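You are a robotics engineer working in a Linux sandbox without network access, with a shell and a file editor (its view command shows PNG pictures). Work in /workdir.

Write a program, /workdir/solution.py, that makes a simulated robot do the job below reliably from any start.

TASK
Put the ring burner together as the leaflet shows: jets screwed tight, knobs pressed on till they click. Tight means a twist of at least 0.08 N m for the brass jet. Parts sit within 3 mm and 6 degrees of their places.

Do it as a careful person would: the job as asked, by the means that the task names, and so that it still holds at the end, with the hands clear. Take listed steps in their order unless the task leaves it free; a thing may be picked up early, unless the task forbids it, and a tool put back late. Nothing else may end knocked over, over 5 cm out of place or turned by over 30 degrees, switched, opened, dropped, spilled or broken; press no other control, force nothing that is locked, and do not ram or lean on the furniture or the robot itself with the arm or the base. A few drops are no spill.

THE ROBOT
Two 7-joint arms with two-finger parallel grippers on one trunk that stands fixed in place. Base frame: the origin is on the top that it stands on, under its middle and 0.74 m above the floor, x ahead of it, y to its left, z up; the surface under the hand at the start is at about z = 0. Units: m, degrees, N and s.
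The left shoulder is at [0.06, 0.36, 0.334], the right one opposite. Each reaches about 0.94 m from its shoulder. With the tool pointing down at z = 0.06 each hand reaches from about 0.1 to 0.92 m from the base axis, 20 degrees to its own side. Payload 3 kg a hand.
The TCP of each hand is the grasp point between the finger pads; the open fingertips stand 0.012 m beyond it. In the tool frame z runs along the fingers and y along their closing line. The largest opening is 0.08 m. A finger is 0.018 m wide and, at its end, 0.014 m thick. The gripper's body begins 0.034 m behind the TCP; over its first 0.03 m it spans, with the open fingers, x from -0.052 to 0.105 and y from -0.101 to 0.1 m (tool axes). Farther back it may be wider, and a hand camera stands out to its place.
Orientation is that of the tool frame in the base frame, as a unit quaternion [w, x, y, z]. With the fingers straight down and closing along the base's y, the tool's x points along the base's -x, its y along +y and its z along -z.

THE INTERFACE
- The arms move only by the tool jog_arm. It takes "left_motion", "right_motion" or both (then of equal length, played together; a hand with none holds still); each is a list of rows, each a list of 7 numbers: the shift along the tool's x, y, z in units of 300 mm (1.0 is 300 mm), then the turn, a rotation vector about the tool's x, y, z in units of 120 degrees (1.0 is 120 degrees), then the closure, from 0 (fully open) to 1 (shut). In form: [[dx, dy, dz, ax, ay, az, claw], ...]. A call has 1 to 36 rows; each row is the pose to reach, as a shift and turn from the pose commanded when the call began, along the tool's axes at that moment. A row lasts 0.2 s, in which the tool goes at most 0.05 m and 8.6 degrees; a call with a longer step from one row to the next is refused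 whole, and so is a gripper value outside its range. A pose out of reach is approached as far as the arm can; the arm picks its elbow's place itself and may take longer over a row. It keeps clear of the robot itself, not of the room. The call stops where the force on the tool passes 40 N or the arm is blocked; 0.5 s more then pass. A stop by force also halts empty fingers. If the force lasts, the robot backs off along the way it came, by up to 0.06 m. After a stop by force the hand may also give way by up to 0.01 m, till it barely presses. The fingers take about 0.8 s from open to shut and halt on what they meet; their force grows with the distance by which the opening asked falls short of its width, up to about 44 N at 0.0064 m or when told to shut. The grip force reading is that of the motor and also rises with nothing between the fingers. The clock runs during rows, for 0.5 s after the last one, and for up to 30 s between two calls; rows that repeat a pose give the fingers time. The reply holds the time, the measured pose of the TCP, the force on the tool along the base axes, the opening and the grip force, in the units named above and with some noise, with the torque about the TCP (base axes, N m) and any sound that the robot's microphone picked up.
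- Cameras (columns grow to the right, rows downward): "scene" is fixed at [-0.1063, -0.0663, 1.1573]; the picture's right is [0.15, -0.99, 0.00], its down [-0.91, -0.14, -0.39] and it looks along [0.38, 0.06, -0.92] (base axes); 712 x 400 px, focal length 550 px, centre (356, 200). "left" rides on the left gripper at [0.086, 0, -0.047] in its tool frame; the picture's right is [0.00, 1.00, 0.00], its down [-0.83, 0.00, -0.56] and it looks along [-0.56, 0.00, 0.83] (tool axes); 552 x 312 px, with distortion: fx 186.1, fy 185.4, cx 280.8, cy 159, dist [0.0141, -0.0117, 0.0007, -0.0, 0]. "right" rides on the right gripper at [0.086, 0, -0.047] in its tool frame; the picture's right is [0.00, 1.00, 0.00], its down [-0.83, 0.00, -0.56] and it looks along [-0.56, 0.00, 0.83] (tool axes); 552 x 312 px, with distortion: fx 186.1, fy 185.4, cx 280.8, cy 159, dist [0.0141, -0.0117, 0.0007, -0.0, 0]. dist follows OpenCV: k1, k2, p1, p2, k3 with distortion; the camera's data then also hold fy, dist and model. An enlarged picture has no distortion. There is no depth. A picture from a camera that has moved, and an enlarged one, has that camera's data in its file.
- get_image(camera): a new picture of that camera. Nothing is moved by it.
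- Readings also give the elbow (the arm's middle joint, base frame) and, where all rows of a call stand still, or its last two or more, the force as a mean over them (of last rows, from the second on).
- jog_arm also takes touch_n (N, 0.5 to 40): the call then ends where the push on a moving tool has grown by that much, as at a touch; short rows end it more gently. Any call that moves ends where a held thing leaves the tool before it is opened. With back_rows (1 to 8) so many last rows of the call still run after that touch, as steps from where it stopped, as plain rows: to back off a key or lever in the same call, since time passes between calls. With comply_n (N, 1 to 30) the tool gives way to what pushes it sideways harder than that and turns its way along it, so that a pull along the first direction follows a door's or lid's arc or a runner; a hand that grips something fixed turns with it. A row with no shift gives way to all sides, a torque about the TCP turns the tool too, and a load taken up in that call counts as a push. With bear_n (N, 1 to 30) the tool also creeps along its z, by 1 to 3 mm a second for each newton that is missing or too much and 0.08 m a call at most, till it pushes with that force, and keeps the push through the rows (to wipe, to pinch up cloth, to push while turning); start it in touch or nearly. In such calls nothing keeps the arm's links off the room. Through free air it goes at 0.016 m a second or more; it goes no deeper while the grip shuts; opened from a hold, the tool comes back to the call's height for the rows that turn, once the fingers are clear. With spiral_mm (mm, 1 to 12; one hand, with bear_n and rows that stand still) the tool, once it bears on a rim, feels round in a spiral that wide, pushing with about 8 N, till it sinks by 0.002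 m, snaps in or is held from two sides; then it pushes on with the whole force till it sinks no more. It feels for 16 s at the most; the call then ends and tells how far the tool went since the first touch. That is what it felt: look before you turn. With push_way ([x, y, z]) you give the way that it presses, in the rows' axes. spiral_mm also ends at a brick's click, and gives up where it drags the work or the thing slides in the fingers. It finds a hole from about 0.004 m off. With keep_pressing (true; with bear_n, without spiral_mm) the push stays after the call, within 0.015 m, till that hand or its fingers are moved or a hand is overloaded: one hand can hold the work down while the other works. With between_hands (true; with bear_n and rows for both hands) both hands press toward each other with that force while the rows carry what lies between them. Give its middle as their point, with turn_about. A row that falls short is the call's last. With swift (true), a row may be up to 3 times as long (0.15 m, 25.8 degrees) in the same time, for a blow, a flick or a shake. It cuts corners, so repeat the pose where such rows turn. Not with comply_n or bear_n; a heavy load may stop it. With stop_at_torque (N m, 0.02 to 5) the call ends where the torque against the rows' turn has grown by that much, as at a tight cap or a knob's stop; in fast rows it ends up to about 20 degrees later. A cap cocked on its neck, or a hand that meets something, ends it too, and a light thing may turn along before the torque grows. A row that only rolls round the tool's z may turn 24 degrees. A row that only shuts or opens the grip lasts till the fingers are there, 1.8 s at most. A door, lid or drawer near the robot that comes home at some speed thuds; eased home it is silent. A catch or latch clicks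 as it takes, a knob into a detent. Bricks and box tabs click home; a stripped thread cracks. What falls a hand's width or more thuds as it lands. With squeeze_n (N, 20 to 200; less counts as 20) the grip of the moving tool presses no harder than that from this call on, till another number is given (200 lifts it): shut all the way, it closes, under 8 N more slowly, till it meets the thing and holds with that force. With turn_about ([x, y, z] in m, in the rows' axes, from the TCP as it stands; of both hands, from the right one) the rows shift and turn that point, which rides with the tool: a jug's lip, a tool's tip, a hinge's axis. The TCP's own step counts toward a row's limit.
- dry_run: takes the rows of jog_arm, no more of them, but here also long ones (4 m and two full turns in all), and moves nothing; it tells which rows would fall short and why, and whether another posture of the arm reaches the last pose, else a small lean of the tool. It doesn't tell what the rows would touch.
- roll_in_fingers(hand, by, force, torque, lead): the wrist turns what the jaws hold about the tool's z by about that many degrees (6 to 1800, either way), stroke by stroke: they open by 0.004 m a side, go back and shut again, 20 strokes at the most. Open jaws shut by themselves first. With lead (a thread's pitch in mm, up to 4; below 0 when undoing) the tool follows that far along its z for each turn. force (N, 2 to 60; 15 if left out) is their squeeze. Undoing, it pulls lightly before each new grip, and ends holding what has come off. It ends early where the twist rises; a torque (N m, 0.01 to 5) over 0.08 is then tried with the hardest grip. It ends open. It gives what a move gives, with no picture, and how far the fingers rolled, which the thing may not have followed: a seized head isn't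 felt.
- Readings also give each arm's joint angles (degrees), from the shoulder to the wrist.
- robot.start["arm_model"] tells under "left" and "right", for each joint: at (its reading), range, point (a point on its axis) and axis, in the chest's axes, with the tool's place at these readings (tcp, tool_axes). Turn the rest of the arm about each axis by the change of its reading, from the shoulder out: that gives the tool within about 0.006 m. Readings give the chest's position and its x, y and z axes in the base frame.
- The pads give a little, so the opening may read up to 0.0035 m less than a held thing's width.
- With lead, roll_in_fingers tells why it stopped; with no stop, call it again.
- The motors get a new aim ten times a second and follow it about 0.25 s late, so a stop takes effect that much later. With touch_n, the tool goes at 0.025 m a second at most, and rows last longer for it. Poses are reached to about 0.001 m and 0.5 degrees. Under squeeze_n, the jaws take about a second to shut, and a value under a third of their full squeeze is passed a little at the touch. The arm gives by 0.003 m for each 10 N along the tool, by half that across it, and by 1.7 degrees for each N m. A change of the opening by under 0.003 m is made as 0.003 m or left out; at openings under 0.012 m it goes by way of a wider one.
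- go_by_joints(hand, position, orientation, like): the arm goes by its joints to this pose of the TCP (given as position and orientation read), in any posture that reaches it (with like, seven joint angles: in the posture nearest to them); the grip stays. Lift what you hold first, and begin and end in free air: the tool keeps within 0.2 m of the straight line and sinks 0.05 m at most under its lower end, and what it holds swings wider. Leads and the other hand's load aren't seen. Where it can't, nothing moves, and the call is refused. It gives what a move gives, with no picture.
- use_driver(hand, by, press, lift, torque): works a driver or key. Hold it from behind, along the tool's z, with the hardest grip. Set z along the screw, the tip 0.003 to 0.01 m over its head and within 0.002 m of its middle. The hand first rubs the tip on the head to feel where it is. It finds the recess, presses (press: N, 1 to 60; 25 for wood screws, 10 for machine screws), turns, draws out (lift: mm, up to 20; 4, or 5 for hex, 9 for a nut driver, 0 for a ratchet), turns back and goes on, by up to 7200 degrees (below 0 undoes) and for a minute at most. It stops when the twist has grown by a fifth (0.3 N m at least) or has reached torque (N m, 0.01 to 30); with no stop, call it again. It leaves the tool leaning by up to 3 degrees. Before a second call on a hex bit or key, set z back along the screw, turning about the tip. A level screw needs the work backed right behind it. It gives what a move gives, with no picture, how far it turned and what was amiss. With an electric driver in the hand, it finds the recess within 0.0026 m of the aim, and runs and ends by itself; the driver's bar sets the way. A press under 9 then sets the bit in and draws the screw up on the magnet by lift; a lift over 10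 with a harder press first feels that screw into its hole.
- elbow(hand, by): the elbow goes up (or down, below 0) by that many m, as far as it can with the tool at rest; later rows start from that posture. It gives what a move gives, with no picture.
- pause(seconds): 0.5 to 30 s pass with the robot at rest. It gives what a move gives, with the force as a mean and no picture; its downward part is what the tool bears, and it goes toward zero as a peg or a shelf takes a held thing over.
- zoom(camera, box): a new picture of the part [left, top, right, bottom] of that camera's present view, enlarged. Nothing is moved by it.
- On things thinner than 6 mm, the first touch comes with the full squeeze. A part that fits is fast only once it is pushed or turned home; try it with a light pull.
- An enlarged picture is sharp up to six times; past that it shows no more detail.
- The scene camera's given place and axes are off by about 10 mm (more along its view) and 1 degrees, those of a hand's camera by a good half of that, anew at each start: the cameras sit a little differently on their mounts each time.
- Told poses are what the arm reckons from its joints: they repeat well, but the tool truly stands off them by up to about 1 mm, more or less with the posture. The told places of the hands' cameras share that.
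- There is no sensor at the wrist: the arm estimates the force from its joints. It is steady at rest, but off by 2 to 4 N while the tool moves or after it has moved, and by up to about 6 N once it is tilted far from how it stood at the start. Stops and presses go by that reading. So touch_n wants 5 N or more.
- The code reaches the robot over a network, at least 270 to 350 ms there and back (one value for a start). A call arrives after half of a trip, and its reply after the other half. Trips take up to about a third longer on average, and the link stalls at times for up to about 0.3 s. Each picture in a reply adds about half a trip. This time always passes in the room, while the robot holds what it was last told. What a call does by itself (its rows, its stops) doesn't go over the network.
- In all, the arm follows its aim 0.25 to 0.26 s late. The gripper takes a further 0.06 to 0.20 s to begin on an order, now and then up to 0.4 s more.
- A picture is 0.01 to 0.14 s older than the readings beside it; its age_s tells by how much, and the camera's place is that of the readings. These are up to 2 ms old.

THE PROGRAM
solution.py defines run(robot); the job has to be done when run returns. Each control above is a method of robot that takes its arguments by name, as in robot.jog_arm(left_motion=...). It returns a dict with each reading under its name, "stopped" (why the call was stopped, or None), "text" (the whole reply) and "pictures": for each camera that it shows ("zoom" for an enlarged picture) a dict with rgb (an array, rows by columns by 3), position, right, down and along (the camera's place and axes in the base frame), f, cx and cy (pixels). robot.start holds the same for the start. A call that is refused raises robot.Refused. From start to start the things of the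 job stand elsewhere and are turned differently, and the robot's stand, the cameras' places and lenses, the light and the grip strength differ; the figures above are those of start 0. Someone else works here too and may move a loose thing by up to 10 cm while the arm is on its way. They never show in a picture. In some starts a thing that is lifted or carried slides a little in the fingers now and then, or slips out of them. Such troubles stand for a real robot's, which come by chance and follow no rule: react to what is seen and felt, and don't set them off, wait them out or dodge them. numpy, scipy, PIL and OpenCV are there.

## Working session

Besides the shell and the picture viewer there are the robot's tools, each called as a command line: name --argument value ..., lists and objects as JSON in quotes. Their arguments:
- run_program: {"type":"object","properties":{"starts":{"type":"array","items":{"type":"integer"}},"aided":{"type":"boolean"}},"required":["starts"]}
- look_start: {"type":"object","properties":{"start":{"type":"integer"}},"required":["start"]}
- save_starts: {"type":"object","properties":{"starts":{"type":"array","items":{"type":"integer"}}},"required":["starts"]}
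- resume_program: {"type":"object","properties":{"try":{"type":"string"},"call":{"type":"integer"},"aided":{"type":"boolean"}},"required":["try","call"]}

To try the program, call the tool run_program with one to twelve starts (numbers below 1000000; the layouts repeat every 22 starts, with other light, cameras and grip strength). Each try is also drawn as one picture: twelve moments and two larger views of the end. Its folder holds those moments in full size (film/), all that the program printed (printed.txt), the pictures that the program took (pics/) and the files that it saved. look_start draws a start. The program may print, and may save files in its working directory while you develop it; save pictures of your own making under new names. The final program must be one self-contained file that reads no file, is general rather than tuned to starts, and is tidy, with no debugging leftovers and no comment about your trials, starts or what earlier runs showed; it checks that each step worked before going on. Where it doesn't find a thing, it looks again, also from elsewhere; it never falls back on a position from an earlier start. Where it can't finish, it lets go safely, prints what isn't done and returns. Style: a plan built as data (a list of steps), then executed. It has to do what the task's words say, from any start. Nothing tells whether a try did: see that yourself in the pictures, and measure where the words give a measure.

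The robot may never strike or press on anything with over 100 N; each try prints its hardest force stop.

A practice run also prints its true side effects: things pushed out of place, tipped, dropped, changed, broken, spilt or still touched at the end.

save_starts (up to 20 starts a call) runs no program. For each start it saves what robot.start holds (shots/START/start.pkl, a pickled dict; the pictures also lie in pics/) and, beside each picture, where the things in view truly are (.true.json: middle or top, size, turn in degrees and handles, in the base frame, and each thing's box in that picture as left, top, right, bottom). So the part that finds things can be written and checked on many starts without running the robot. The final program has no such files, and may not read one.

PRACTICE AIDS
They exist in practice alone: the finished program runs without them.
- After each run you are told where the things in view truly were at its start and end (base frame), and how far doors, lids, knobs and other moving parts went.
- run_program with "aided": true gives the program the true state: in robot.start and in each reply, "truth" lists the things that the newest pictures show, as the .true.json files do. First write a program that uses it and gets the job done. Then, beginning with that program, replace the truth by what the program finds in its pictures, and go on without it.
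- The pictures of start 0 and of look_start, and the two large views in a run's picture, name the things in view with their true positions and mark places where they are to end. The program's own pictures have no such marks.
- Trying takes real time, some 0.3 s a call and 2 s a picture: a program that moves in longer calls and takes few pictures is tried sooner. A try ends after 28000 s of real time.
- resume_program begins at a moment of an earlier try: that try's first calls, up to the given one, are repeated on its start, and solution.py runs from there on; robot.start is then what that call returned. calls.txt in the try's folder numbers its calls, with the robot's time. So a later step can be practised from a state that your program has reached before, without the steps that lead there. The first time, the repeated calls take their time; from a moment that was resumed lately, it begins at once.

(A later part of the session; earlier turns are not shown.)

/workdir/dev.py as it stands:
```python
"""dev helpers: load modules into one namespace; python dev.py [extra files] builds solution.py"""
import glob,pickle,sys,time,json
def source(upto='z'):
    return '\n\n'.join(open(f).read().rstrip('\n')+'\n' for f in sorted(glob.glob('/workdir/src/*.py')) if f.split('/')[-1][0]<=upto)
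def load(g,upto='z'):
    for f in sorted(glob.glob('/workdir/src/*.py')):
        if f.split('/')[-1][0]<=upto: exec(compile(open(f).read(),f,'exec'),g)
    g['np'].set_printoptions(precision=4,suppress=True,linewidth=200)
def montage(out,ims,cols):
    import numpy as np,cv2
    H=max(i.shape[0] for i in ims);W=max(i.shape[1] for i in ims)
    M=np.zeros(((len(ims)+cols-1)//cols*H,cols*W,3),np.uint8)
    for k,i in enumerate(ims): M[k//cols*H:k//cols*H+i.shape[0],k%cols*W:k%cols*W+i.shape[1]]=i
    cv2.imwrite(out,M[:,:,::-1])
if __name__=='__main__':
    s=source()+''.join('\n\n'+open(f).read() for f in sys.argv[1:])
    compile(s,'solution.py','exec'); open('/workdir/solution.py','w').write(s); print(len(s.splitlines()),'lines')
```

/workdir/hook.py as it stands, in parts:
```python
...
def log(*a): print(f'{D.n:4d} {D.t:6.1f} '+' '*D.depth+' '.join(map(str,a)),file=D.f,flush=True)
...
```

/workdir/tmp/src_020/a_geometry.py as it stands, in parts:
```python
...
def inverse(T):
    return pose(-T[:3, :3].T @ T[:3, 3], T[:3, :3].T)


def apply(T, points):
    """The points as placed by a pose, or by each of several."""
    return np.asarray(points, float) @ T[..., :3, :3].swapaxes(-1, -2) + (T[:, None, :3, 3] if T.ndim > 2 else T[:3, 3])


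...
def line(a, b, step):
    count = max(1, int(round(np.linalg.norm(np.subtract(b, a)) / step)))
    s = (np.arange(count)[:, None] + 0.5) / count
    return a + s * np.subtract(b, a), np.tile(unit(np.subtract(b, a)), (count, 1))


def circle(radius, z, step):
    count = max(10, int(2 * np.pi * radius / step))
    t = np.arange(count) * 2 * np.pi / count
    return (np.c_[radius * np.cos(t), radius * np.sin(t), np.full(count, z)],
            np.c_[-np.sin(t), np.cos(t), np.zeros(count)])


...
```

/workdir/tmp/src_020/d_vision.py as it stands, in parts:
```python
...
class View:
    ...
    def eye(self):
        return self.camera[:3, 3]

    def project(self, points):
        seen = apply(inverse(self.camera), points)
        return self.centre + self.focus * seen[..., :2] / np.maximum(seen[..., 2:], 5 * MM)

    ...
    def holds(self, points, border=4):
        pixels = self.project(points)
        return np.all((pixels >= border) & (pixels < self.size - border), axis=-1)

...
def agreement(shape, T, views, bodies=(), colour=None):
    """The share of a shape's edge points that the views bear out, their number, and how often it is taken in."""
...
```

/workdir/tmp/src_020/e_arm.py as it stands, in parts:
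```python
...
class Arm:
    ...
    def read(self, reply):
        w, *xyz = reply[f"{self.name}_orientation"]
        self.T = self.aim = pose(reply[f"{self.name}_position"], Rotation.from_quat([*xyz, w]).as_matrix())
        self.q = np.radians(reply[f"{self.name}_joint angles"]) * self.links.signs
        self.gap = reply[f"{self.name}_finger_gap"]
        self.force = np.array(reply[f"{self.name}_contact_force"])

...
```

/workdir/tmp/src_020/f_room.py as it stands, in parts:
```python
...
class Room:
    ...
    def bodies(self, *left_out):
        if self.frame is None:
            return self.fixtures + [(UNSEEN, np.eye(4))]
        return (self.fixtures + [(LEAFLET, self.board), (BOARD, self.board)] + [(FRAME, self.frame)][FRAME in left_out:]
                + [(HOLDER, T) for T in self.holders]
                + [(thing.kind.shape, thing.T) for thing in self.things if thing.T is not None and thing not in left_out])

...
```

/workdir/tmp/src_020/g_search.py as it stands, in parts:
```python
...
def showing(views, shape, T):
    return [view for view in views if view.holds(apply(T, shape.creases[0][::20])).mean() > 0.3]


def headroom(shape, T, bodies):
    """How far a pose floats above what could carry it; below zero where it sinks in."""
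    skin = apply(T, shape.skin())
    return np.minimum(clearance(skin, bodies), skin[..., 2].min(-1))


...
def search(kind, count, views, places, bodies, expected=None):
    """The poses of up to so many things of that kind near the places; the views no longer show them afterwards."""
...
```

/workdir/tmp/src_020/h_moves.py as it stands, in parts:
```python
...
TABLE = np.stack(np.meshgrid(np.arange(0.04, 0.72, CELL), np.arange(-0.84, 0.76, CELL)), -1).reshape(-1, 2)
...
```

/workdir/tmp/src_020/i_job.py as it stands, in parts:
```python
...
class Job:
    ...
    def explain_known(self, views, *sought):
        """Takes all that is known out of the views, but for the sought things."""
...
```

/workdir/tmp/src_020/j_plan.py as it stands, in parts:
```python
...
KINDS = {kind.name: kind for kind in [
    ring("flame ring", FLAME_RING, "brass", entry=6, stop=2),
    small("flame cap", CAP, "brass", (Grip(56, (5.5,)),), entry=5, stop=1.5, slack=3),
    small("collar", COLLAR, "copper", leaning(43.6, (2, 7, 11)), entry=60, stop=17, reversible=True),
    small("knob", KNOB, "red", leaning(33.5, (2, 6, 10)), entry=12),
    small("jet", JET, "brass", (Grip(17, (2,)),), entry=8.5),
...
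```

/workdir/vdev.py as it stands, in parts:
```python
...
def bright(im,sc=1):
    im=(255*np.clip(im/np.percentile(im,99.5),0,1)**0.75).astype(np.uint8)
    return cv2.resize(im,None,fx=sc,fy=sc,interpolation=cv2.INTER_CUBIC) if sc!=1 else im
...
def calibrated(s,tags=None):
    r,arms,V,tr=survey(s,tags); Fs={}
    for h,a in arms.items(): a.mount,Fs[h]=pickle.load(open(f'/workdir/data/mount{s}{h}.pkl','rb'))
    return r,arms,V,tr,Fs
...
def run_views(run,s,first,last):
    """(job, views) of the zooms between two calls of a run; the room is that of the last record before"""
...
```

```bash
cd /workdir && cat > tmp/t40.py <<'EOF'
import glob,re,sys
for f in sorted(glob.glob('runs/0[12]*_start*/log.txt')):
    if int(f[5:8])<int(sys.argv[1]): continue
    L=open(f).read().split('\n'); last=None; tg=None
    for i,l in enumerate(L):
        if '= spot' in l and 'None' not in l: last=l
        if '> grasp' in l: tg=i
        if 'left the tool' in l and ' . ' in l:
            pos=[float(x) for x in re.findall(r'\((-?[\d.]+) (-?[\d.]+) (-?[\d.]+)\)',l)[0]]; g=re.findall(r' g([\d.]+)',l)[0]
            what=next((re.findall(r'! the (.*) slipped',m)[0] for m in L[i:i+4] if 'slipped' in m),'?')
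            nxt=next((m for m in L[i:] if '= spot' in m and 'None' not in m),'')
            print(f[5:-8],what,l.split()[0],pos,'g',g,'thud'*l.count('thud'),'->',re.sub(r'.*= spot','',nxt)[:32])
EOF
python tmp/t40.py 10
```

```text
015_start11 tube 190 [228.5, 45.0, 212.6] g 0.0 thud ->  True (211.9 150.1 9.8) t0.8 err
015_start11 collar 325 [160.4, -91.8, 47.6] g 23.8  ->  True (162.2 -92.3 -1.2) t0.5 er
017_start0 knob 242 [229.5, -68.6, 107.9] g 0.0  ->  (226.6 -66.1 47.0) t0.3 
017_start11 knob 138 [229.1, -272.4, 170.4] g 0.0  ->  (231.6 -275.9 47.1) t0.3 
017_start11 knob 212 [230.7, -270.3, 199.7] g 0.0 thud ->  (174.6 -304.0 10.0) t0.0 
017_start19 tube 114 [338.9, 339.1, 86.9] g 11.8  ->  (338.3 338.4 10.0) t0.1 err (-0
017_start9 jet 114 [418.2, -223.4, 190.3] g 0.0 thud ->  (397.8 -207.8 19.2) t88.8 no tr
018_start22 jet 134 [414.8, -245.1, 140.4] g 0.0  ->  (429.0 -234.5 19.1) t88.6 no tr
018_start22 collar 446 [294.7, 415.1, 55.0] g 28.3  ->  (295.9 406.8 7.5) t24.5 err (1.
018_start22 flame cap 686 [395.0, 175.8, 63.3] g 39.5  ->  (393.7 175.8 10.7) t0.1 err (-0
018_start23 cup 379 [304.2, 94.0, 55.3] g 15.5  ->  (303.1 93.2 9.9) t0.3 err (-0.9
018_start23 pan support 564 [370.8, -443.3, 279.1] g 0.0 thud ->  (291.2 -496.4 9.7) t0.5 err (0.
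018_start26 jet 211 [380.9, -60.2, 70.3] g 0.0  ->  (356.0 -29.0 18.0) t89.2 err (-
018_start26 jet 293 [322.3, -77.7, 184.6] g 0.0 thud ->  (322.5 -81.8 10.2) t0.1 err (-0
019_start39 jet 223 [380.9, 75.2, 73.2] g 0.0  ->  (364.5 111.9 19.1) t90.4 err (0
019_start39 collar 485 [248.8, 436.1, 185.5] g 14.9 thud ->  (206.2 427.9 1.5) t12.4 err (1.
019_start43 jet 140 [354.7, -302.3, 61.2] g 0.0  ->  (498.4 -267.8 18.9) t88.5 err (
020_start44 jet 185 [504.0, -202.2, 59.5] g 0.0  ->  (512.8 -148.9 19.6) t90.1 no tr
020_start44 tube 1015 [141.3, -47.0, 76.4] g 11.8  ->  (141.2 -47.4 -0.6) t0.3 err (0.
020_start44 collar 1281 [278.1, 241.5, 62.4] g 11.5  ->  (278.5 241.0 8.9) t0.1 err (-0.
020_start44 pan support 1597 [293.0, -396.6, 122.6] g 0.0  ->  (290.5 -443.5 10.1) t0.1 err (-
020_start46 jet 137 [441.6, -441.1, 181.4] g 0.0 thud ->  (448.5 -450.9 19.0) t88.9 no tr
020_start46 jet 202 [402.0, -405.0, 171.5] g 0.0 thud ->  (353.1 -442.7 18.7) t88.4 no tr
020_start46 pan support 718 [292.2, -548.6, 124.7] g 0.0  ->  (290.7 -500.2 10.0) t0.1 err (-
020_start47 jet 148 [345.4, -302.3, 137.1] g 0.0 thud ->  (404.1 -317.0 19.1) t88.5 no tr
020_start47 cup 546 [294.5, 55.9, 184.9] g 33.5 thud ->  (293.4 56.9 9.8) t0.3 err (-0.6
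020_start47 burner ring 619 [492.3, 189.1, 171.1] g 0.0  ->  (454.5 247.9 9.1) t0.3 err (-0.
020_start47 pan support 814 [393.6, -367.3, 303.0] g 0.0 thud ->  (290.3 -496.0 9.9) t0.3 err (-0
020_start50 tube 353 [377.7, 221.8, 85.1] g 26.7  ->  (122.7 130.5 -1.2) t0.2 err (-0
020_start53 jet 164 [389.5, -219.9, 61.9] g 0.0  ->  (391.2 -203.0 19.2) t88.7 err (
020_start53 tube 315 [259.5, 187.3, 213.3] g 0.0 thud ->  (257.8 186.8 10.2) t0.3 err (-1
020_start53 tube 585 [147.1, 167.9, 199.3] g 0.0 thudthud ->  (276.0 267.1 8.5) t0.7 err (-0.
020_start55 tube 248 [227.7, 46.3, 213.3] g 0.0 thud ->  (212.2 151.0 9.4) t1.0 err (-0.
020_start55 pan support 640 [290.7, -546.4, 198.0] g 0.0  ->  (291.2 -497.6 9.6) t0.5 err (0.
```

```bash
cd /workdir && cat vw; cat vdev.py; grep -n "= spot\|= plan\|^.\{12\}! " runs/020_start55/log.txt | sed -n '/ 64[0-9] /,$p' | awk '$2>=640' | cut -c1-150 | head -40
```

```text
#!/usr/bin/env python
# vw run start:n start:n ...  (n = call numbers, or a tag)
exec(open('/workdir/vdev.py').read())
recs=[]
for a in sys.argv[2:]:
    if ':' not in a: continue
    s,w=a.split(':'); recs+=[r for r in records(sys.argv[1],int(s)) if str(r['n']) in w.split(',') or r['tag'] in w.split(',')]
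sheet(recs[:12],'/workdir/tmp/v.png',2 if len(recs)<5 else 3,plain='plain' in sys.argv)
import sys; sys.path.insert(0,'/workdir')
import dev,pickle,time,types; dev.load(globals())
class Rb:
    class Refused(Exception): pass
def mkview(p,arms):
    p=dict(p); p['rgb']=cv2.imdecode(p['rgb'],1) if p['rgb'].ndim<3 else p['rgb']; a=arms[p['hand']]; a.T,a.q,a.gap=p['T'],p['q'],p['gap']
    v=View(p,a); v.rgb=p['rgb']; v.tag=p['tag']; v.p=p; return v
def survey(s,tags=None):
    d=pickle.load(open(f'/workdir/data/survey{s}.pkl','rb')); r=Rb(); r.start=d['start']; arms={h:Arm(r,h) for h in('left','right')}
    return r,arms,[mkview(p,arms) for p in d['log'] if tags is None or p['tag'] in tags],d['truth']
def bright(im,sc=1):
    im=(255*np.clip(im/np.percentile(im,99.5),0,1)**0.75).astype(np.uint8)
    return cv2.resize(im,None,fx=sc,fy=sc,interpolation=cv2.INTER_CUBIC) if sc!=1 else im
def overlay(v,items,sc=2,bodies=()):
    im=bright(v.rgb,sc).copy()
    for sh,T,*c in items:
        p,t=sh.edges(apply(inverse(T),v.eye)); P=apply(T,p); P=P[v.sees(P,bodies)]; u=(v.project(P)+0.5)*sc-0.5
        for a in np.round(u).astype(int): im[a[1]:a[1]+1+(sc>2),a[0]:a[0]+1+(sc>2)]=c[0] if c else (0,255,0)
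    return im
def crop(v,sh,T,size=300,extra=(),bodies=()):
    m=apply(T,sh.middle); c=v.project(m); r=sh.radius*v.scale(m)*1.25
    sc=int(max(1,min(6,round(size/2/r)))); im=overlay(v,[(sh,T),*extra],sc,bodies); c=(np.clip(c,0,v.size)*sc).astype(int)+size; im=cv2.copyMakeBorder(im,size,size,size,size,cv2.BORDER_CONSTANT)
    return im[c[1]-size//2:c[1]+size//2,c[0]-size//2:c[0]+size//2].copy()
def fy(tr): return [t for t in tr if t['name']=='burner frame'][0]['centre'][1]
def vec(T): return np.r_[T[:3,3]*1000,np.degrees(spin_vector(T[:3,:3]))].round(2)
def tune(make,par,free,obs,reaches=(1.5,1.0,0.7,0.5,0.4),sig=1.0):
    """obs: list of dict(views,T,prior,expected,bodies). refines named dims (mm) of make(**par)"""
    par=dict(par)
    def alledges(sh,eye):
        f=[(apply(s.at,p),t@s.at[:3,:3].T) for s in sh.solids+sh.bores for p,t in [s.creases(0.2*MM)]]
        return joined(f)
    for reach in reaches:
        sh=make(**par); alts=[]
        for k in free:
            q=dict(par); q[k]+=0.05; alts.append(make(**q))
        base=alledges(sh,None); tb=cKDTree(np.c_[base[0],base[1]*2e-3])
        fine=[alledges(a,None) for a in alts]; trees=[cKDTree(np.c_[p,t*2e-3]) for p,t in fine]
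        n=len(free); A=np.eye(n)/sig**2; B=np.zeros(n); rs=[]
        for o in obs:
            T,_=fit(sh,o['T'],o['views'],o['prior'],o.get('bodies',()),o.get('expected'),reaches=(reach,)); o['T']=T
            H=np.zeros((6+n,6+n)); g=np.zeros(6+n); H[:6,:6]=o['prior']
            if o.get('expected') is not None: g[:6]=-o['prior']@offset(sh,T,o['expected'])
            for v in o['views']:
                P,Tn=v.outline(sh,T,o.get('bodies',()))
                if len(P)<13: continue
                i,e,w,sl=v.matches(sh,T,(P,Tn),reach*MM); J=np.zeros((len(i),6+n)); J[:,:3]=sl; J[:,3:6]=np.cross((P[i]-sh.middle)@T[:3,:3].T,sl)
                eye=apply(inverse(T),v.eye); F=np.c_[P,Tn*2e-3]; oncrease=tb.query(F)[0]<0.25*MM
                for k,a in enumerate(alts):
                    j=trees[k].query(F)[1]; D=fine[k][0][j]-P; tt=fine[k][1][j]
                    if not oncrease.all():
                        c=[(apply(s.at,p),t@s.at[:3,:3].T) for s in a.solids for p,t in s.contours(apply(s.back,eye),sh.step)]
                        if c:
                            cp,ct=joined(c); j=cKDTree(cp).query(P[~oncrease])[1]; D[~oncrease]=cp[j]-P[~oncrease]; tt[~oncrease]=ct[j]
                    D-=tt*np.sum(D*tt,1)[:,None]; D[np.linalg.norm(D,axis=1)>0.12*MM]=0
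                    J[:,6+k]=np.sum((D[i]@T[:3,:3].T)*sl,1)/0.05
                H+=J.T@(J*w[:,None]); g+=J.T@(w*e); rs.append((np.sum(w*e**2),w.sum()))
            K=H[6:,:6]@np.linalg.inv(H[:6,:6]); A+=H[6:,6:]-K@H[:6,6:]; B+=g[6:]-K@g[:6]
        x=np.linalg.solve(A,B)*1.3
        for k,d in zip(free,x): par[k]=round(float(par[k]+d),2)
        rs=np.sum(rs,0); print(reach,'rms',round(np.sqrt(rs[0]/rs[1]),3),'w',round(rs[1]),' '.join(f'{k}={par[k]}' for k in free),flush=True)
    return par

def calibrated(s,tags=None):
    r,arms,V,tr=survey(s,tags); Fs={}
    for h,a in arms.items(): a.mount,Fs[h]=pickle.load(open(f'/workdir/data/mount{s}{h}.pkl','rb'))
    return r,arms,V,tr,Fs
def closeups():
    r,arms,V,tr,Fs=calibrated(0,['none']); out={}
    for run in ('006','009'):
        for p in pickle.load(open(f'/workdir/runs/{run}_start0/log.pkl','rb')):
            if p['f']<200: continue
            p=dict(p,T=np.eye(4),q=Room.parked(arms[p['hand']])); out.setdefault(p['tag'],[]).append(mkview(p,arms))
    return out,Fs

import json,glob
def records(run,s):
    R=pickle.load(open(f'/workdir/runs/{run}_start{s}/views.pkl','rb'))
    ref=[int(l.split()[0]) for l in open(f'/workdir/runs/{run}_start{s}/log.txt') if 'REFUSED' in l]
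    for r in R: r['dir']=f'/workdir/runs/{run}_start{s}'; r['s']=s; r['m']=r['n']-sum(k<=r['n'] for k in ref)
    return R
def replay(r,back=0):
    """(job,arm,view) of a logged record; back: an earlier picture at the same pose"""
    rb=Rb(); rb.start=pickle.load(open(f'/workdir/data/survey{r["s"]%22}.pkl','rb'))['start']; job=Job(rb,build_plan()); room=job.room; arm=room.arms[r['hand']=='right']
    arm.T,arm.q,arm.gap,arm.mount=r['T'],r['q'],r['gap'],r['mount']; room.other(arm).q=r['oq']; room.frame=r['frame']; room.board=r.get('board',r['frame']); room.holders=r['holders']
    room.things=[Thing(KINDS[k],T,f) for k,T,f in r['things']]
    if r['held']: arm.held=Thing(KINDS[r['held'][0]],None); arm.held_at=r['held'][1]
    zs=[int(l.split()[0]) for l in open(r['dir']+'/calls.txt') if 'zoom' in l]; fs=sorted(glob.glob(r['dir']+'/pics/*_zoom.json'),key=lambda f:int(f.split('/')[-1].split('_')[0]))
    f=fs[sum(z<=r['m'] for z in zs)-1-back]; p=json.load(open(f)); p['rgb']=cv2.imread(f[:-4]+'png')[:,:,::-1].copy()
    v=View(p,arm); v.rgb=p['rgb']; return job,arm,v
def sheet(recs,out,cols=3,sc=1,plain=False):
    ims=[]
    for r in recs:
        job,arm,v=replay(r,1 if r['tag']=='seat' else 0)
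        im=overlay(v,[(KINDS[r['kind']].shape,r['pose'])] if r['pose'] is not None and not plain else [],sc).copy()
        cv2.putText(im,f"{r['s']}:{r['n']} {r['tag']} {r['kind']}",(4,14),0,0.5,(255,255,0)); ims.append(im)
    dev.montage(out,ims,cols)
def topdown(room,out,centre=(0.36,-0.1),half=0.7,extra=(),size=900):
    im=np.full((size,size,3),255,np.uint8); P=[]
    for sh,T in list(room.bodies())+list(extra):
        if sh is WALL: continue
        p=apply(T,sh.skin(4*MM if sh not in(BOARD,LEAFLET) else 12*MM)); P.append(p[(p[:,2]<0.25)&(p[:,2]>-0.001)])
    P=np.vstack(P); P=P[np.argsort(P[:,2])]; col=cv2.applyColorMap((np.clip(P[:,2]/0.14,0,1)*255).astype(np.uint8)[:,None],cv2.COLORMAP_JET)[:,0]
    uv=np.c_[(centre[1]-P[:,1])/half,(centre[0]-P[:,0])/half]*size/2+size/2
    for (u,v),c in zip(uv.astype(int),col): cv2.circle(im,(int(u),int(v)),max(1,int(0.002/half*size/2)),tuple(map(int,c)),-1)
    if out: cv2.imwrite(out,im)
    return im

import re
def run_views(run,s,first,last):
    """(job, views) of the zooms between two calls of a run; the room is that of the last record before"""
    R=records(run,s); r=[x for x in R if x['n']<first][-1]; job,_,_=replay(r); room=job.room
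    for a in room.arms:
        a.mount=[x for x in R if x['hand']==a.name][0]['mount']; a.held=None
    d=r['dir']; zs=[int(l.split()[0]) for l in open(d+'/calls.txt') if 'zoom' in l]
    fs=sorted(glob.glob(d+'/pics/*_zoom.json'),key=lambda f:int(f.split('/')[-1].split('_')[0]))
    qs={}
    for l in open(d+'/log.txt'):
        m=re.match(r'\s*(\d+)\s+\S+\s+\. go_b (\w).* q(\S+) off',l)
        if m: qs[int(m[1])]=(m[2],np.radians([float(x) for x in m[3].split(',')]))
    V=[]
    for n,f in zip(zs,fs):
        if first<=n<=last:
            h,q=qs[max(k for k in qs if k<n)]; a=room.arms[h=='r']; a.q=q*a.links.signs; a.gap=0.08
            p=json.load(open(f)); p['rgb']=cv2.imread(f[:-4]+'png')[:,:,::-1].copy(); v=View(p,a); v.rgb=p['rgb']; v.n=n; V.append(v)
    return job,V
```

```bash
cd /workdir && ./lg 020 55 640 1100 | grep "= spot\|= plan\|! " | cut -c1-150 | uniq | head -40; python - <<'EOF'
import pickle
for s in (55,44,58):
    R=pickle.load(open(f'runs/020_start{s}/views.pkl','rb')); print(s,[(r['n'],r['kind'][:4]) for r in R if r['tag']=='spot'][-14:] if s!=44 else [(r['n'],r['kind'][:4]) for r in R if r['tag']=='spot'][:14])
EOF
```

```text
640 1405.9 ! the pan support slipped out of the fingers
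675 1449.5 = plan right cost 11.5 final (292.0 -498.9 89.6) tilt -15 gap 20 q [5, -20, -36, 167, -26, 46, -187]
680 1492.4 = spot (291.2 -497.6 9.6) t0.5 err (0.4 2.0 -0.5) true tilt 0
701 1522.1 = plan left cost 16.4 final (114.6 531.2 79.8) tilt 60 gap 20 q [70, 14, 1, 146, 0, 80, 0]
715 1554.4 ! the pan support is not where it was
715 1554.4 = spot None 
715 1554.4 ! the pan support is not where it was
748 1588.7 = plan none
748 1588.7 ! the fingers can't get at a pan support
782 1656.8 = plan left cost 13.3 final (264.4 519.5 81.0) tilt -30 gap 20 q [-44, -18, 77, 156, 31, 62, 175]
788 1702.3 = spot (325.8 512.2 16.4) t94.6 no truth near
788 1702.3 = plan left cost 113.6 final (251.9 510.2 15.7) tilt 25 gap 20 q [45, 3, -14, 164, 23, 37, 8]
799 1725.3 = spot (245.2 527.2 0.0) t0.0 no truth near
799 1725.3 = plan left cost 14.2 final (248.1 526.6 80.9) tilt -30 gap 20 q [-37, -22, 69, 162, 44, 63, 184]
804 1735.4 = spot (113.4 582.3 5.4) t89.9 no truth near
804 1735.4 = plan none
804 1735.4 ! the fingers can't get at that pan support
804 1735.4 = plan none
804 1735.4 ! the fingers can't get at a pan support
838 1776.9 = plan left cost 16.4 final (114.2 531.3 79.8) tilt 60 gap 20 q [71, 14, 1, 146, 0, 80, 0]
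853 1837.8 ! the pan support is not where it was
853 1837.8 = spot None 
853 1837.8 ! the pan support is not where it was
885 1871.7 = plan none
885 1871.7 ! the fingers can't get at a pan support
919 1941.3 = plan left cost 13.9 final (250.1 516.3 80.9) tilt -30 gap 20 q [-41, -23, 75, 159, 37, 64, 175]
932 2004.6 = spot (115.6 496.9 10.4) t89.7 no truth near
932 2004.6 = plan left cost 16.7 final (195.7 534.7 50.1) tilt -45 gap 20 q [22, 9, 18, 152, 9, 63, 189]
936 2015.3 = spot (191.3 549.8 11.3) t89.9 no truth near
936 2015.3 = plan left cost 116.7 final (163.5 549.4 16.6) tilt 30 gap 20 q [63, 1, -16, 169, 36, 38, 13]
940 2029.1 = spot (110.6 527.2 11.0) t90.0 no truth near
940 2029.1 = plan left cost 17.9 final (199.5 523.0 50.0) tilt -45 gap 20 q [31, 5, -3, 159, 27, 59, 181]
945 2040.1 = spot (61.6 575.4 4.1) t89.7 no truth near
945 2040.1 = plan left cost 21.5 final (53.4 631.0 17.9) tilt 35 gap 31 q [111, 13, -15, 149, -2, 52, 0]
955 2075.1 = spot (83.0 538.6 92.3) t176.7 no truth near
955 2075.1 = plan none
955 2075.1 ! the fingers can't get at that pan support
955 2075.1 = plan none
955 2075.1 ! the fingers can't get at a pan support
987 2109.9 = plan none
55 [(799, 'pan '), (804, 'pan '), (853, 'pan '), (932, 'pan '), (936, 'pan '), (940, 'pan '), (945, 'pan '), (955, 'pan '), (1130, 'knob'), (1146, 'knob'), (1151, 'knob'), (1183, 'knob'), (1199, 'knob'), (1207, 'knob')]
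44 [(80, 'jet'), (106, 'jet'), (122, 'jet'), (130, 'jet'), (146, 'jet'), (152, 'jet'), (180, 'jet'), (225, 'jet'), (401, 'flam'), (417, 'flam'), (431, 'jet'), (468, 'jet'), (984, 'tube'), (1010, 'tube')]
58 [(548, 'pan '), (581, 'pan '), (606, 'pan '), (632, 'knob'), (648, 'knob'), (656, 'knob'), (685, 'knob'), (732, 'knob'), (781, 'knob'), (785, 'knob'), (791, 'knob'), (792, 'knob'), (795, 'knob'), (844, 'knob')]
```

```bash
cd /workdir && export OMP_NUM_THREADS=1 OPENBLAS_NUM_THREADS=1; cat > tmp/t41.py <<'EOF'
exec(open('/workdir/vdev.py').read())
job,V=run_views('020',55,641,675)
print(len(V))
P=np.array([[0.257,-0.539,0.015],[0.114,0.531,0.04]])
ims=[]
for p in P:
    vs=[v for v in V if v.holds(p[None]).all()][:3]
    for v in vs:
        im=bright(v.rgb).copy(); u=v.project(p).astype(int); cv2.circle(im,tuple(map(int,u)),4,(255,0,0),1); cv2.putText(im,str(v.n),(4,14),0,0.5,(255,255,0)); ims.append(im)
dev.montage('tmp/v.png',ims,3)
EOF
python tmp/t41.py; cat src/d_vision.py
```

```text
24
# ---------------------------------------------------------------- pictures

HUES = {"red": (-20, 9), "copper": (9, 30), "brass": (30, 60)}
MARGIN = 32
GRID = 1.5 * MM


def square(count):
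    """All whole steps in a plane up to that many each way."""
    return np.indices((2 * count + 1,) * 2).reshape(2, -1).T - count


def blurred(image, sigma):
    return cv2.GaussianBlur(image, (0, 0), sigma)


class View:
    """A picture of a hand camera, reduced to its edges and its colours."""

    def __init__(self, picture, arm):
        axes = Rotation.from_matrix(np.c_[picture["right"], picture["down"], picture["along"]]).as_matrix()
        self.told, self.arm, self.gap = pose(picture["position"], axes), arm, arm.gap
        self.tool = self.told @ inverse(CAMERA)
        self.focus, self.centre = picture["f"], np.array([picture["cx"], picture["cy"]]) - 0.5
        self.size = np.array(picture["rgb"].shape[1::-1])
        self.hand = [(FINGER, self.tool @ T) for T in finger_places(arm.gap)] + [(PALM, self.tool)]
        self.balls = arm.links.balls(arm.q)[UPPER_BALLS]
        image = blurred(picture["rgb"].astype(np.float32), 1.0)
        self.find_edges(2.2 * image - 1.2 * image.mean(2, keepdims=True))
        self.find_colours(image)
        self.fields = {}

    def find_edges(self, image):
        across, down = (cv2.Sobel(image, -1, dx, 1 - dx, scale=1 / 8) for dx in (1, 0))
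        xx, xy, yy = ((a * b).mean(2) for a, b in ((across, across), (across, down), (down, down)))
        slope = np.sqrt((xx + yy + np.hypot(xx - yy, 2 * xy)) / 2)
        heading = np.arctan2(blurred(2 * xy, 1.0), blurred(xx - yy, 1.0)) / 2
        rows, columns = np.indices(slope.shape, np.float32)
        before, after, far_before, far_after = (
            cv2.remap(slope, columns + step * np.cos(heading), rows + step * np.sin(heading), cv2.INTER_LINEAR,
                      borderMode=cv2.BORDER_REPLICATE) for step in (-1, 1, -3, 3))
        light = np.sqrt(image.mean(2) + 10)
        sharpness = (slope - np.minimum(far_before, far_after)) / light
        grain = np.median(slope / light) + 0.01
        weight = np.clip((sharpness / grain - 1.5) / 4, 0, 1)
        ridge = (slope > before) & (slope >= after) & (weight > 0)
        ridge[:3] = ridge[-3:] = ridge[:, :3] = ridge[:, -3:] = False
        self.headings, self.weights = heading[ridge], weight[ridge]
        offset = (before - after)[ridge] / (2 * (before + after - 2 * slope)[ridge])
        self.edgels = np.c_[columns[ridge] + offset * np.cos(self.headings), rows[ridge] + offset * np.sin(self.headings)]

    def find_colours(self, image):
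        hue, saturation, value = cv2.split(cv2.cvtColor(image, cv2.COLOR_RGB2HSV))
        hue = (hue + 180) % 360 - 180
        vivid = (saturation > 0.42) & (saturation * value > 14)
        self.colours = {name: vivid & (hue >= low) & (hue < high) for name, (low, high) in HUES.items()}
        self.colours["grey"] = ~vivid
        width = int(np.clip(34 * MM * self.scale(self.cast(self.centre, 40 * MM)), 51, 251))
        around = cv2.morphologyEx(value, cv2.MORPH_CLOSE, np.ones((width, width), np.uint8))
        self.colours["black"] = ~vivid & (value < 0.5 * around)

    @property
    def camera(self):
        return self.told @ self.arm.mount

    @property
    def eye(self):
        return self.camera[:3, 3]

    def project(self, points):
        seen = apply(inverse(self.camera), points)
        return self.centre + self.focus * seen[..., :2] / np.maximum(seen[..., 2:], 5 * MM)

    def cast(self, pixels, height):
        """The points at that height which the pixels show."""
        rays = np.insert((pixels - self.centre) / self.focus, 2, 1, axis=-1) @ self.camera[:3, :3].T
        return self.eye + rays * (height - self.eye[2]) / np.minimum(rays[..., 2:], -0.05)

    def scale(self, point):
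        """Pixels for each metre at the point."""
        return self.focus / np.linalg.norm(point - self.eye)

    def holds(self, points, border=4):
        pixels = self.project(points)
        return np.all((pixels >= border) & (pixels < self.size - border), axis=-1)

    def sees(self, points, bodies):
        """Which points are in the picture and not behind the bodies or the robot."""
        seen = self.holds(points)
        way, far = unit(points - self.eye), np.linalg.norm(points - self.eye, axis=1)
        along = np.clip(way @ (self.balls - self.eye).T, 0, far[:, None])
        misses = np.linalg.norm(self.eye + along[..., None] * way[:, None] - self.balls, axis=2)
        seen &= (misses > BALL_RADIUS[UPPER_BALLS]).all(1)
        for shape, T in self.hand + list(bodies):
            back = inverse(T)
            seen[seen] = ~shape.hides(apply(back, points[seen]), apply(back, self.eye))
        return seen

    def outline(self, shape, T, bodies):
        """Points and tangents, in the shape's frame, of those of its edges that this picture can show."""
        thin = max(1, int(2.5 / (shape.step * self.scale(apply(T, shape.middle)))))
        points, tangents = shape.edges(apply(inverse(T), self.eye), thin)
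        seen = self.sees(apply(T, points), bodies)
        return points[seen], tangents[seen]

    def draw(self, T, points, tangents):
        """Pixels, normals' headings and foreshortening of a shape's edge points."""
        points, tangents = apply(T, points), tangents @ T[:3, :3].T
        pixels = self.project(points)
        way = self.project(points + 0.1 * MM * tangents) - pixels
        along = np.sum(tangents * unit(points - self.eye), axis=1)
        return pixels, np.arctan2(-way[:, 0], way[:, 1]), np.sqrt(np.maximum(1 - along ** 2, 0))

    def field(self, cell):
        """The edges on a grid of that many pixels, as complex numbers with their doubled heading."""
        if cell not in self.fields:
            grid = np.zeros((*self.size[::-1], 2), np.float32)
            columns, rows = np.round(self.edgels).astype(int).T
            grid[rows, columns] = self.weights[:, None] * np.c_[np.cos(2 * self.headings), np.sin(2 * self.headings)]
            sigma = 0.3 + 0.6 * cell
            grid = (2.7 * sigma * blurred(grid, sigma))[::cell, ::cell] @ np.array([1, 1j], np.complex64)
            self.fields[cell] = np.pad(grid / np.maximum(1, np.abs(grid)), 2 * MARGIN)
        return self.fields[cell]

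    def answers(self, pixels, headings, lengths, cell, shifts):
        """For each shift on the grid, how many of the edge points the picture bears out."""
        field = self.field(cell)
        at = np.clip(np.round(pixels / cell).astype(int) + 2 * MARGIN, MARGIN, np.array(field.shape[::-1]) - MARGIN - 1)
        strides = np.array([1, field.shape[1]])
        found = field.ravel()[at @ strides + (shifts @ strides)[:, None]]
        return (found @ (lengths * np.exp(-2j * headings)).astype(np.complex64)).real

    def matches(self, shape, T, outline, reach):
        """Pairs the picture's edges with a shape's: the outline's index, the error in pixels, the weight, the slope."""
        pixels, headings, _ = self.draw(T, *outline)
        points, scale = apply(T, outline[0]), self.scale(apply(T, shape.middle))
        reach, spacing = max(reach * scale, 1.3), max(shape.step * scale, 2.5)
        near = np.all((self.edgels > pixels.min(0) - reach) & (self.edgels < pixels.max(0) + reach), axis=1)
        edgels, found = self.edgels[near], self.headings[near]
        lever = 1.2 * np.hypot(reach, spacing)
        tree = cKDTree(np.c_[pixels, lever * np.cos(2 * headings), lever * np.sin(2 * headings)])
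        index = tree.query(np.c_[edgels, lever * np.cos(2 * found), lever * np.sin(2 * found)], 4)[1]
        normals = np.c_[np.cos(headings), np.sin(headings)]
        offsets = edgels[:, None] - pixels[index]
        errors = np.sum(offsets * normals[index], axis=2)
        aside = np.maximum(np.sum(offsets ** 2, axis=2) - errors ** 2, 0) / spacing ** 2
        misfit = (errors / reach) ** 2 + aside ** 2 + (2 * np.sin(found[:, None] - headings[index])) ** 2
        best = np.arange(len(index)), misfit.argmin(1)
        weights = self.weights[near] * np.maximum(1 - misfit[best], 0) ** 2 / (2 + 20 * (0.1 * MM * scale) ** 2)
        slopes = np.stack([np.sum((self.project(points + 1e-5 * way) - pixels) * normals, axis=1) / 1e-5
                           for way in np.eye(3)], -1)
        return index[best], errors[best], weights, slopes[index[best]]

    def covered(self, shape, T):
        """The pixels on or close to the shape."""
        pixels = np.indices(self.size[::-1] // 4)[::-1].reshape(2, -1).T * 4 + 1.5
        hit = shape.hides(apply(inverse(T), self.cast(pixels, -20 * MM)), apply(inverse(T), self.eye))
        hit = cv2.dilate(hit.reshape(self.size[::-1] // 4).astype(np.uint8), np.ones((3, 3)))
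        return cv2.resize(hit, tuple(map(int, self.size)), interpolation=cv2.INTER_NEAREST) > 0

    def explain(self, shape, T, colours=(), spared=np.False_):
        """Takes out what a known body accounts for: its edges, and all that has its colours within its outline."""
        pixels, headings, _ = self.draw(T, *shape.edges(apply(inverse(T), self.eye)))
        reach = max(2.0, 0.8 * shape.step * self.scale(apply(T, shape.middle)))
        known = cKDTree(np.c_[pixels, reach * np.cos(2 * headings), reach * np.sin(2 * headings)])
        keep = known.query(np.c_[self.edgels, reach * np.cos(2 * self.headings), reach * np.sin(2 * self.headings)],
                           distance_upper_bound=reach)[0] > reach
        covered = self.covered(shape, T) & ~spared if colours else None
        for name in colours:
            own = cv2.dilate(self.colours[name].astype(np.uint8), np.ones((3, 3))) & covered
            keep &= own[tuple(np.round(self.edgels).astype(int).T[::-1])] == 0
            self.colours[name] = self.colours[name] & ~covered
        self.edgels, self.headings, self.weights = self.edgels[keep], self.headings[keep], self.weights[keep]
        self.fields = {}

    def hints(self, colour):
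        """For each pixel, how many pixels away something of that colour is."""
        mask = self.colours[colour].astype(np.uint8)
        if colour == "grey":
            edges = np.zeros(mask.shape, np.float32)
            edges[tuple(np.round(self.edgels).astype(int).T[::-1])] = self.weights ** 2
            scale = MM * self.scale(self.cast(self.centre, 0))
            mask &= blurred(edges, 6 * scale) * scale > 0.04
        return cv2.distanceTransform(1 - cv2.morphologyEx(mask, cv2.MORPH_OPEN, np.ones((4, 4))), cv2.DIST_L2, 3)


def slide(shape, T, views, reach):
    """The level shift of a pose within reach that the views bear out best, and its score."""
    middle, count = apply(T, shape.middle), 0
    shifts = np.insert(square(int(reach / GRID) + 1) * GRID, 2, 0, axis=1)
    scores = np.zeros(len(shifts))
    for view in views:
        cell = max(1, int(round(GRID * view.scale(middle))))
        pixels, headings, lengths = view.draw(T, *shape.sketch(apply(inverse(T), view.eye)))
        steps = np.clip(np.round((view.project(middle + shifts) - view.project(middle)) / cell), -MARGIN, MARGIN)
        scores += view.answers(pixels, headings, lengths, cell, steps.astype(int))
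        count += lengths.sum()
    return shifted(T, shifts[scores.argmax()]), scores.max() / np.sqrt(count)


def certainty(shift, degrees, axes=np.eye(3)):
    """The information matrix of a pose known to so many mm and degrees along and about the axes."""
    spread = np.r_[np.broadcast_to(shift, 3) * MM, np.radians(np.broadcast_to(degrees, 3))]
    frame = np.kron(np.eye(2), axes)
    return frame @ np.diag(spread ** -2.0) @ frame.T


def offset(shape, T, origin):
    """The step, as shift of the middle and turn, from the pose origin to T."""
    return np.r_[apply(T, shape.middle) - apply(origin, shape.middle), spin_vector(T[:3, :3] @ origin[:3, :3].T)]


def fit(shape, T, views, prior, bodies=(), expected=None, reaches=(3, 1.6, 0.9, 0.5)):
    """Draws a pose onto the views' edges while the prior holds it to the expected one; also gives its information."""
    expected, drawn_at = T if expected is None else expected, None
    for reach in reaches:
        for _ in range(6):
            if drawn_at is None or apart(T, drawn_at)[0] > 3 * MM or apart(T, drawn_at)[1] > 4:
                outlines, drawn_at = [(view, view.outline(shape, T, bodies)) for view in views], T
            H, g = prior.copy(), -prior @ offset(shape, T, expected)
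            for view, outline in outlines:
                if len(outline[0]) > 12:
                    index, errors, weights, slopes = view.matches(shape, T, outline, reach * MM)
                    J = np.c_[slopes, np.cross((outline[0][index] - shape.middle) @ T[:3, :3].T, slopes)]
                    H, g = H + J.T @ (J * weights[:, None]), g + J.T @ (weights * errors)
            step = 1.3 * np.linalg.solve(H, g)
            T = shifted(turned(T, spin(step[3:]), apply(T, shape.middle)), step[:3])
            if np.linalg.norm(step[:3]) + shape.radius * np.linalg.norm(step[3:]) < 0.08 * reach * MM:
                break
    return T, H


def agreement(shape, T, views, bodies=(), colour=None):
    """The share of a shape's edge points that the views bear out, their number, and how often it is taken in."""
    hits = total = cover = 0.0
    for view in views:
        points, tangents = shape.edges(apply(inverse(T), view.eye), thin=2)
        seen = view.sees(apply(T, points), bodies)
        if seen.sum() > 5:
            cell = max(1, int(round(0.45 * MM * view.scale(apply(T, shape.middle)))))
            pixels, headings, lengths = view.draw(T, points[seen], tangents[seen])
            borne_out = view.answers(pixels, headings, lengths, cell, square(1)).max()
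            hits += borne_out * (tint(shape, T, view, bodies, colour) if colour else 1)
            total += lengths.sum()
            cover += seen.mean()
    return hits / max(total, 1), total, cover


def tint(shape, T, view, bodies, colour):
    """The share of the shape's visible surface that has the colour."""
    points = shape.skin()[::max(1, len(shape.skin()) // 150)]
    points = apply(T, points[~shape.hides(points, apply(inverse(T), view.eye))])
    columns, rows = np.round(view.project(points[view.sees(points, bodies)])).astype(int).T
    return min(1.0, view.colours[colour][rows, columns].mean() / 0.65) if len(rows) else 1.0


def calibrate(arm, views, frame_at):
    """Sets the arm's camera mount from several views of the frame, and gives the frame's pose."""

    def unpack(x):
        return pose(x[:3], spin(x[3:6])), pose((*x[6:8], BOARD_TOP), spin(x[8] * Z))

    def residuals(x, sightings):
        mount, frame = unpack(x)
        return np.concatenate([W @ offset(FRAME, told @ mount @ T, frame) for told, T, W in sightings]
                              + [x[:3] / (8 * MM), x[3:6] / 0.015])

    for reach, depths in (30, range(-24, 25, 4)), (6, (0,)), (2, (0,)):
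        sightings = []
        for view in views:
            T = max((slide(FRAME, shifted(frame_at, depth * MM * Z), [view], reach * MM) for depth in depths),
                    key=lambda found: found[1])[0]
            T, H = fit(FRAME, T, [view], certainty(10, (1, 1, 3)), reaches=(6, 4, 2.5, 1.5, 0.9, 0.5))
            if agreement(FRAME, T, [view])[0] > 0.3:
                spread = np.linalg.inv(H) + np.linalg.inv(certainty(0.4, 0.06))
                sightings.append((view.told, inverse(view.camera) @ T, np.linalg.cholesky(np.linalg.inv(spread)).T))
        if len(sightings) < 3:
            raise Setback(f"the {arm.name} camera did not make out the frame")
        start = np.r_[np.zeros(6), frame_at[:2, 3], spin_vector(frame_at[:3, :3])[2]]
        arm.mount, frame_at = unpack(least_squares(residuals, start, args=(sightings,), x_scale=MM,
                                                   loss="soft_l1", f_scale=2).x)
    return frame_at
```

View /workdir/tmp/v.png

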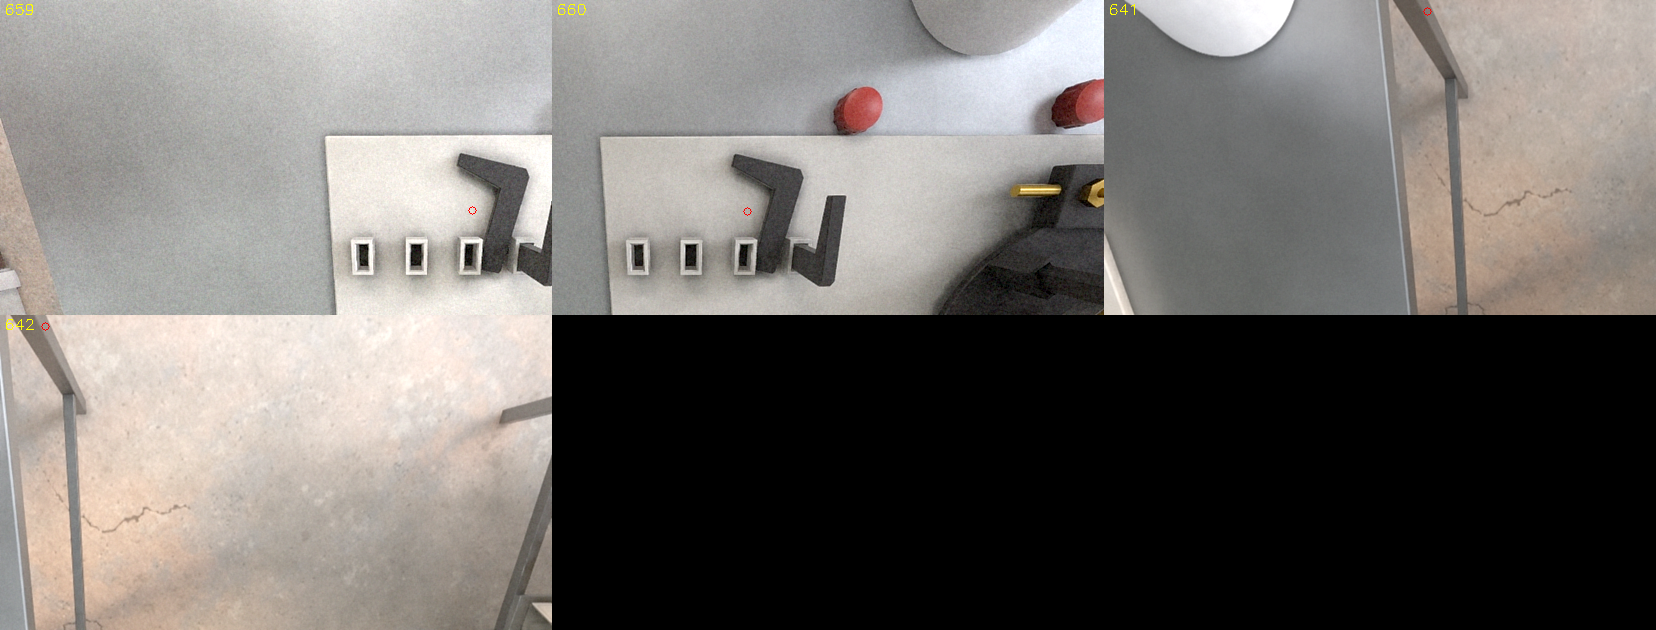

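```bash
cd /workdir && export OMP_NUM_THREADS=1 OPENBLAS_NUM_THREADS=1; cat > tmp/t42.py <<'EOF'
exec(open('/workdir/vdev.py').read())
ims=[]
for s in (11,0,19,1,21,6):
    r,arms,V,tr,Fs=calibrated(s); F=Fs['left']
    xs=np.arange(-0.1,0.9,0.004); ys=np.arange(1.0,-1.0,-0.004); P=np.stack([*np.meshgrid(xs,ys+F[1,3],indexing='ij'),np.zeros((len(xs),len(ys)))],-1)
    acc=np.zeros((*P.shape[:2],3)); w=np.zeros(P.shape[:2])
    for v in V:
        if v.eye[2]<0.3: continue
        ok=v.holds(P)&(apply(inverse(v.camera),P)[...,2]>0.05); u=v.project(P).astype(np.float32); im=cv2.remap(v.rgb,u[...,0],u[...,1],cv2.INTER_LINEAR)
        acc+=im*ok[...,None]; w+=ok
    im=(acc/np.maximum(w,1)[...,None]).astype(np.uint8)[::-1].copy()
    for y in np.arange(-0.9,0.91,0.1): cv2.line(im,(int((1-y)/0.004),0),(int((1-y)/0.004),6 if abs(abs(y)-0.7)>0.01 else 20),(255,0,0))
    for x in np.arange(0,0.9,0.1): cv2.line(im,(0,int((0.9-x)/0.004)),(8,int((0.9-x)/0.004)),(255,0,0))
    cv2.putText(im,f'{s} fy {F[1,3]:.3f}',(20,30),0,0.5,(255,255,0)); ims.append(im)
dev.montage('tmp/v.png',ims,3)
EOF
python tmp/t42.py
```

```text
(no output)
```

View /workdir/tmp/v.png

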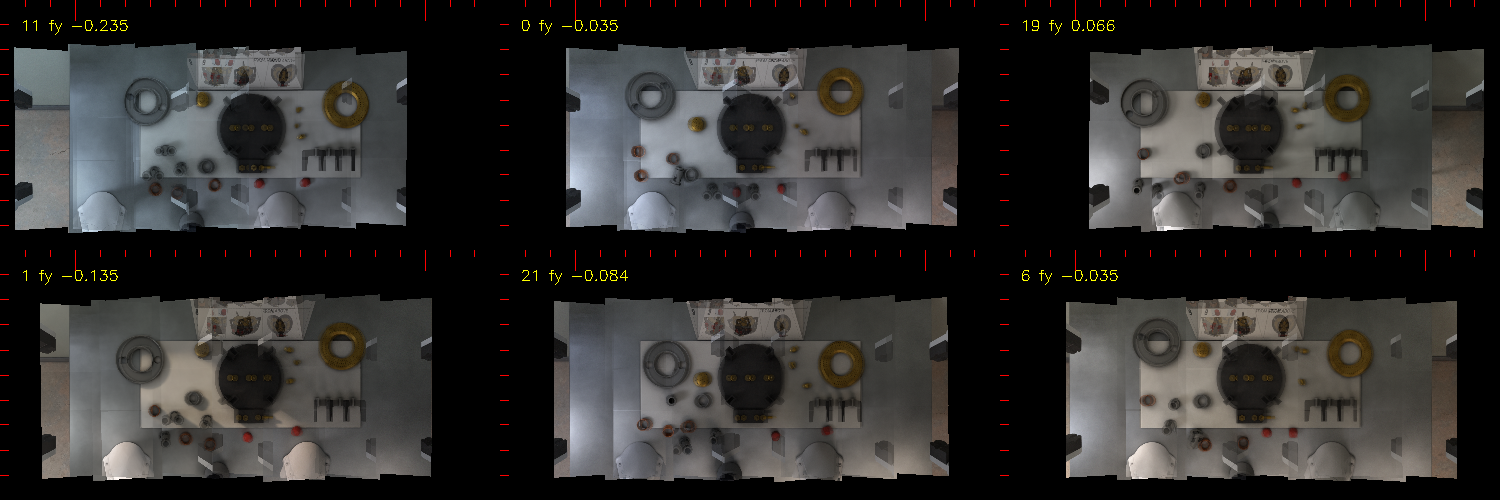

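```bash
cd /workdir && export OMP_NUM_THREADS=1 OPENBLAS_NUM_THREADS=1; grep -n "TABLE" src/*.py; cat > tmp/t43.py <<'EOF'
exec(open('/workdir/vdev.py').read())
job,V=run_views('020',55,641,675); room=job.room
print([ (T[:3,3]*1000).round(1).tolist() for T in room.holders])
room.things=[t for t in room.things if t.fitted]
job.explain_known(V)
kind=KINDS['pan support']
_settle=settle
def settle(kind,guess,views,bodies):
    g,sh=_settle(kind,guess,views,bodies)
    print('  guess',f'{guess.score:.1f}',(apply(guess.T,kind.shape.middle)*1000).round(0),guess.T[2,:3].round(1),'->',(apply(g.T,kind.shape.middle)*1000).round(0),f'score {g.score:.1f} share {sh:.2f} head {headroom(kind.shape,g.T,bodies)*1000:.1f} agree',np.round(agreement(kind.shape,g.T,showing(views,kind.shape,g.T),bodies,kind.colour),2))
    return g,sh
t=time.time(); r=search(kind,2,V,TABLE[np.abs(TABLE[:,1]-room.board[1,3])<0.71],room.bodies()); print(len(r),time.time()-t)
EOF
python tmp/t43.py
```

```text
src/h_moves.py:4:TABLE = np.stack(np.meshgrid(np.arange(0.04, 0.72, CELL), np.arange(-0.84, 0.76, CELL)), -1).reshape(-1, 2)
src/h_moves.py:175:    spots = floors(TABLE[(TABLE[:, 0] > 0.16) & (TABLE[:, 0] < 0.52) & (np.abs(TABLE[:, 1]) < 0.66)], bodies)
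src/i_job.py:104:                for T in search(kind, missing[kind], views, TABLE, room.bodies()):
[[289.7, -498.6, 10.0], [292.0, -640.2, 10.0], [289.6, -545.5, 10.0], [290.0, -593.9, 10.0]]
  guess 8.3 [ 276. -492.   56.] [0. 0. 1.] -> [ 274. -493.   56.] score 3.9 share 0.47 head -1.6 agree [  0.47 167.39   1.66]
  guess 6.9 [ 263. -532.   15.] [ 0. -1.  0.] -> [ 262. -532.   18.] score 4.1 share 0.44 head -1.8 agree [  0.44 312.6    2.23]
  guess 5.6 [ 243. -543.   15.] [0. 1. 0.] -> [ 244. -543.   17.] score 2.2 share 0.24 head -1.6 agree [  0.24 324.63   2.2 ]
  guess 5.4 [ 286. -536.   15.] [0. 1. 0.] -> [ 287. -538.   18.] score 1.3 share 0.14 head -1.6 agree [  0.14 331.92   2.23]
  guess 4.2 [ 264. -514.   15.] [0. 1. 0.] -> [ 265. -515.   16.] score 1.5 share 0.12 head -1.8 agree [  0.12 245.78   1.7 ]
2 17.001185655593872
```

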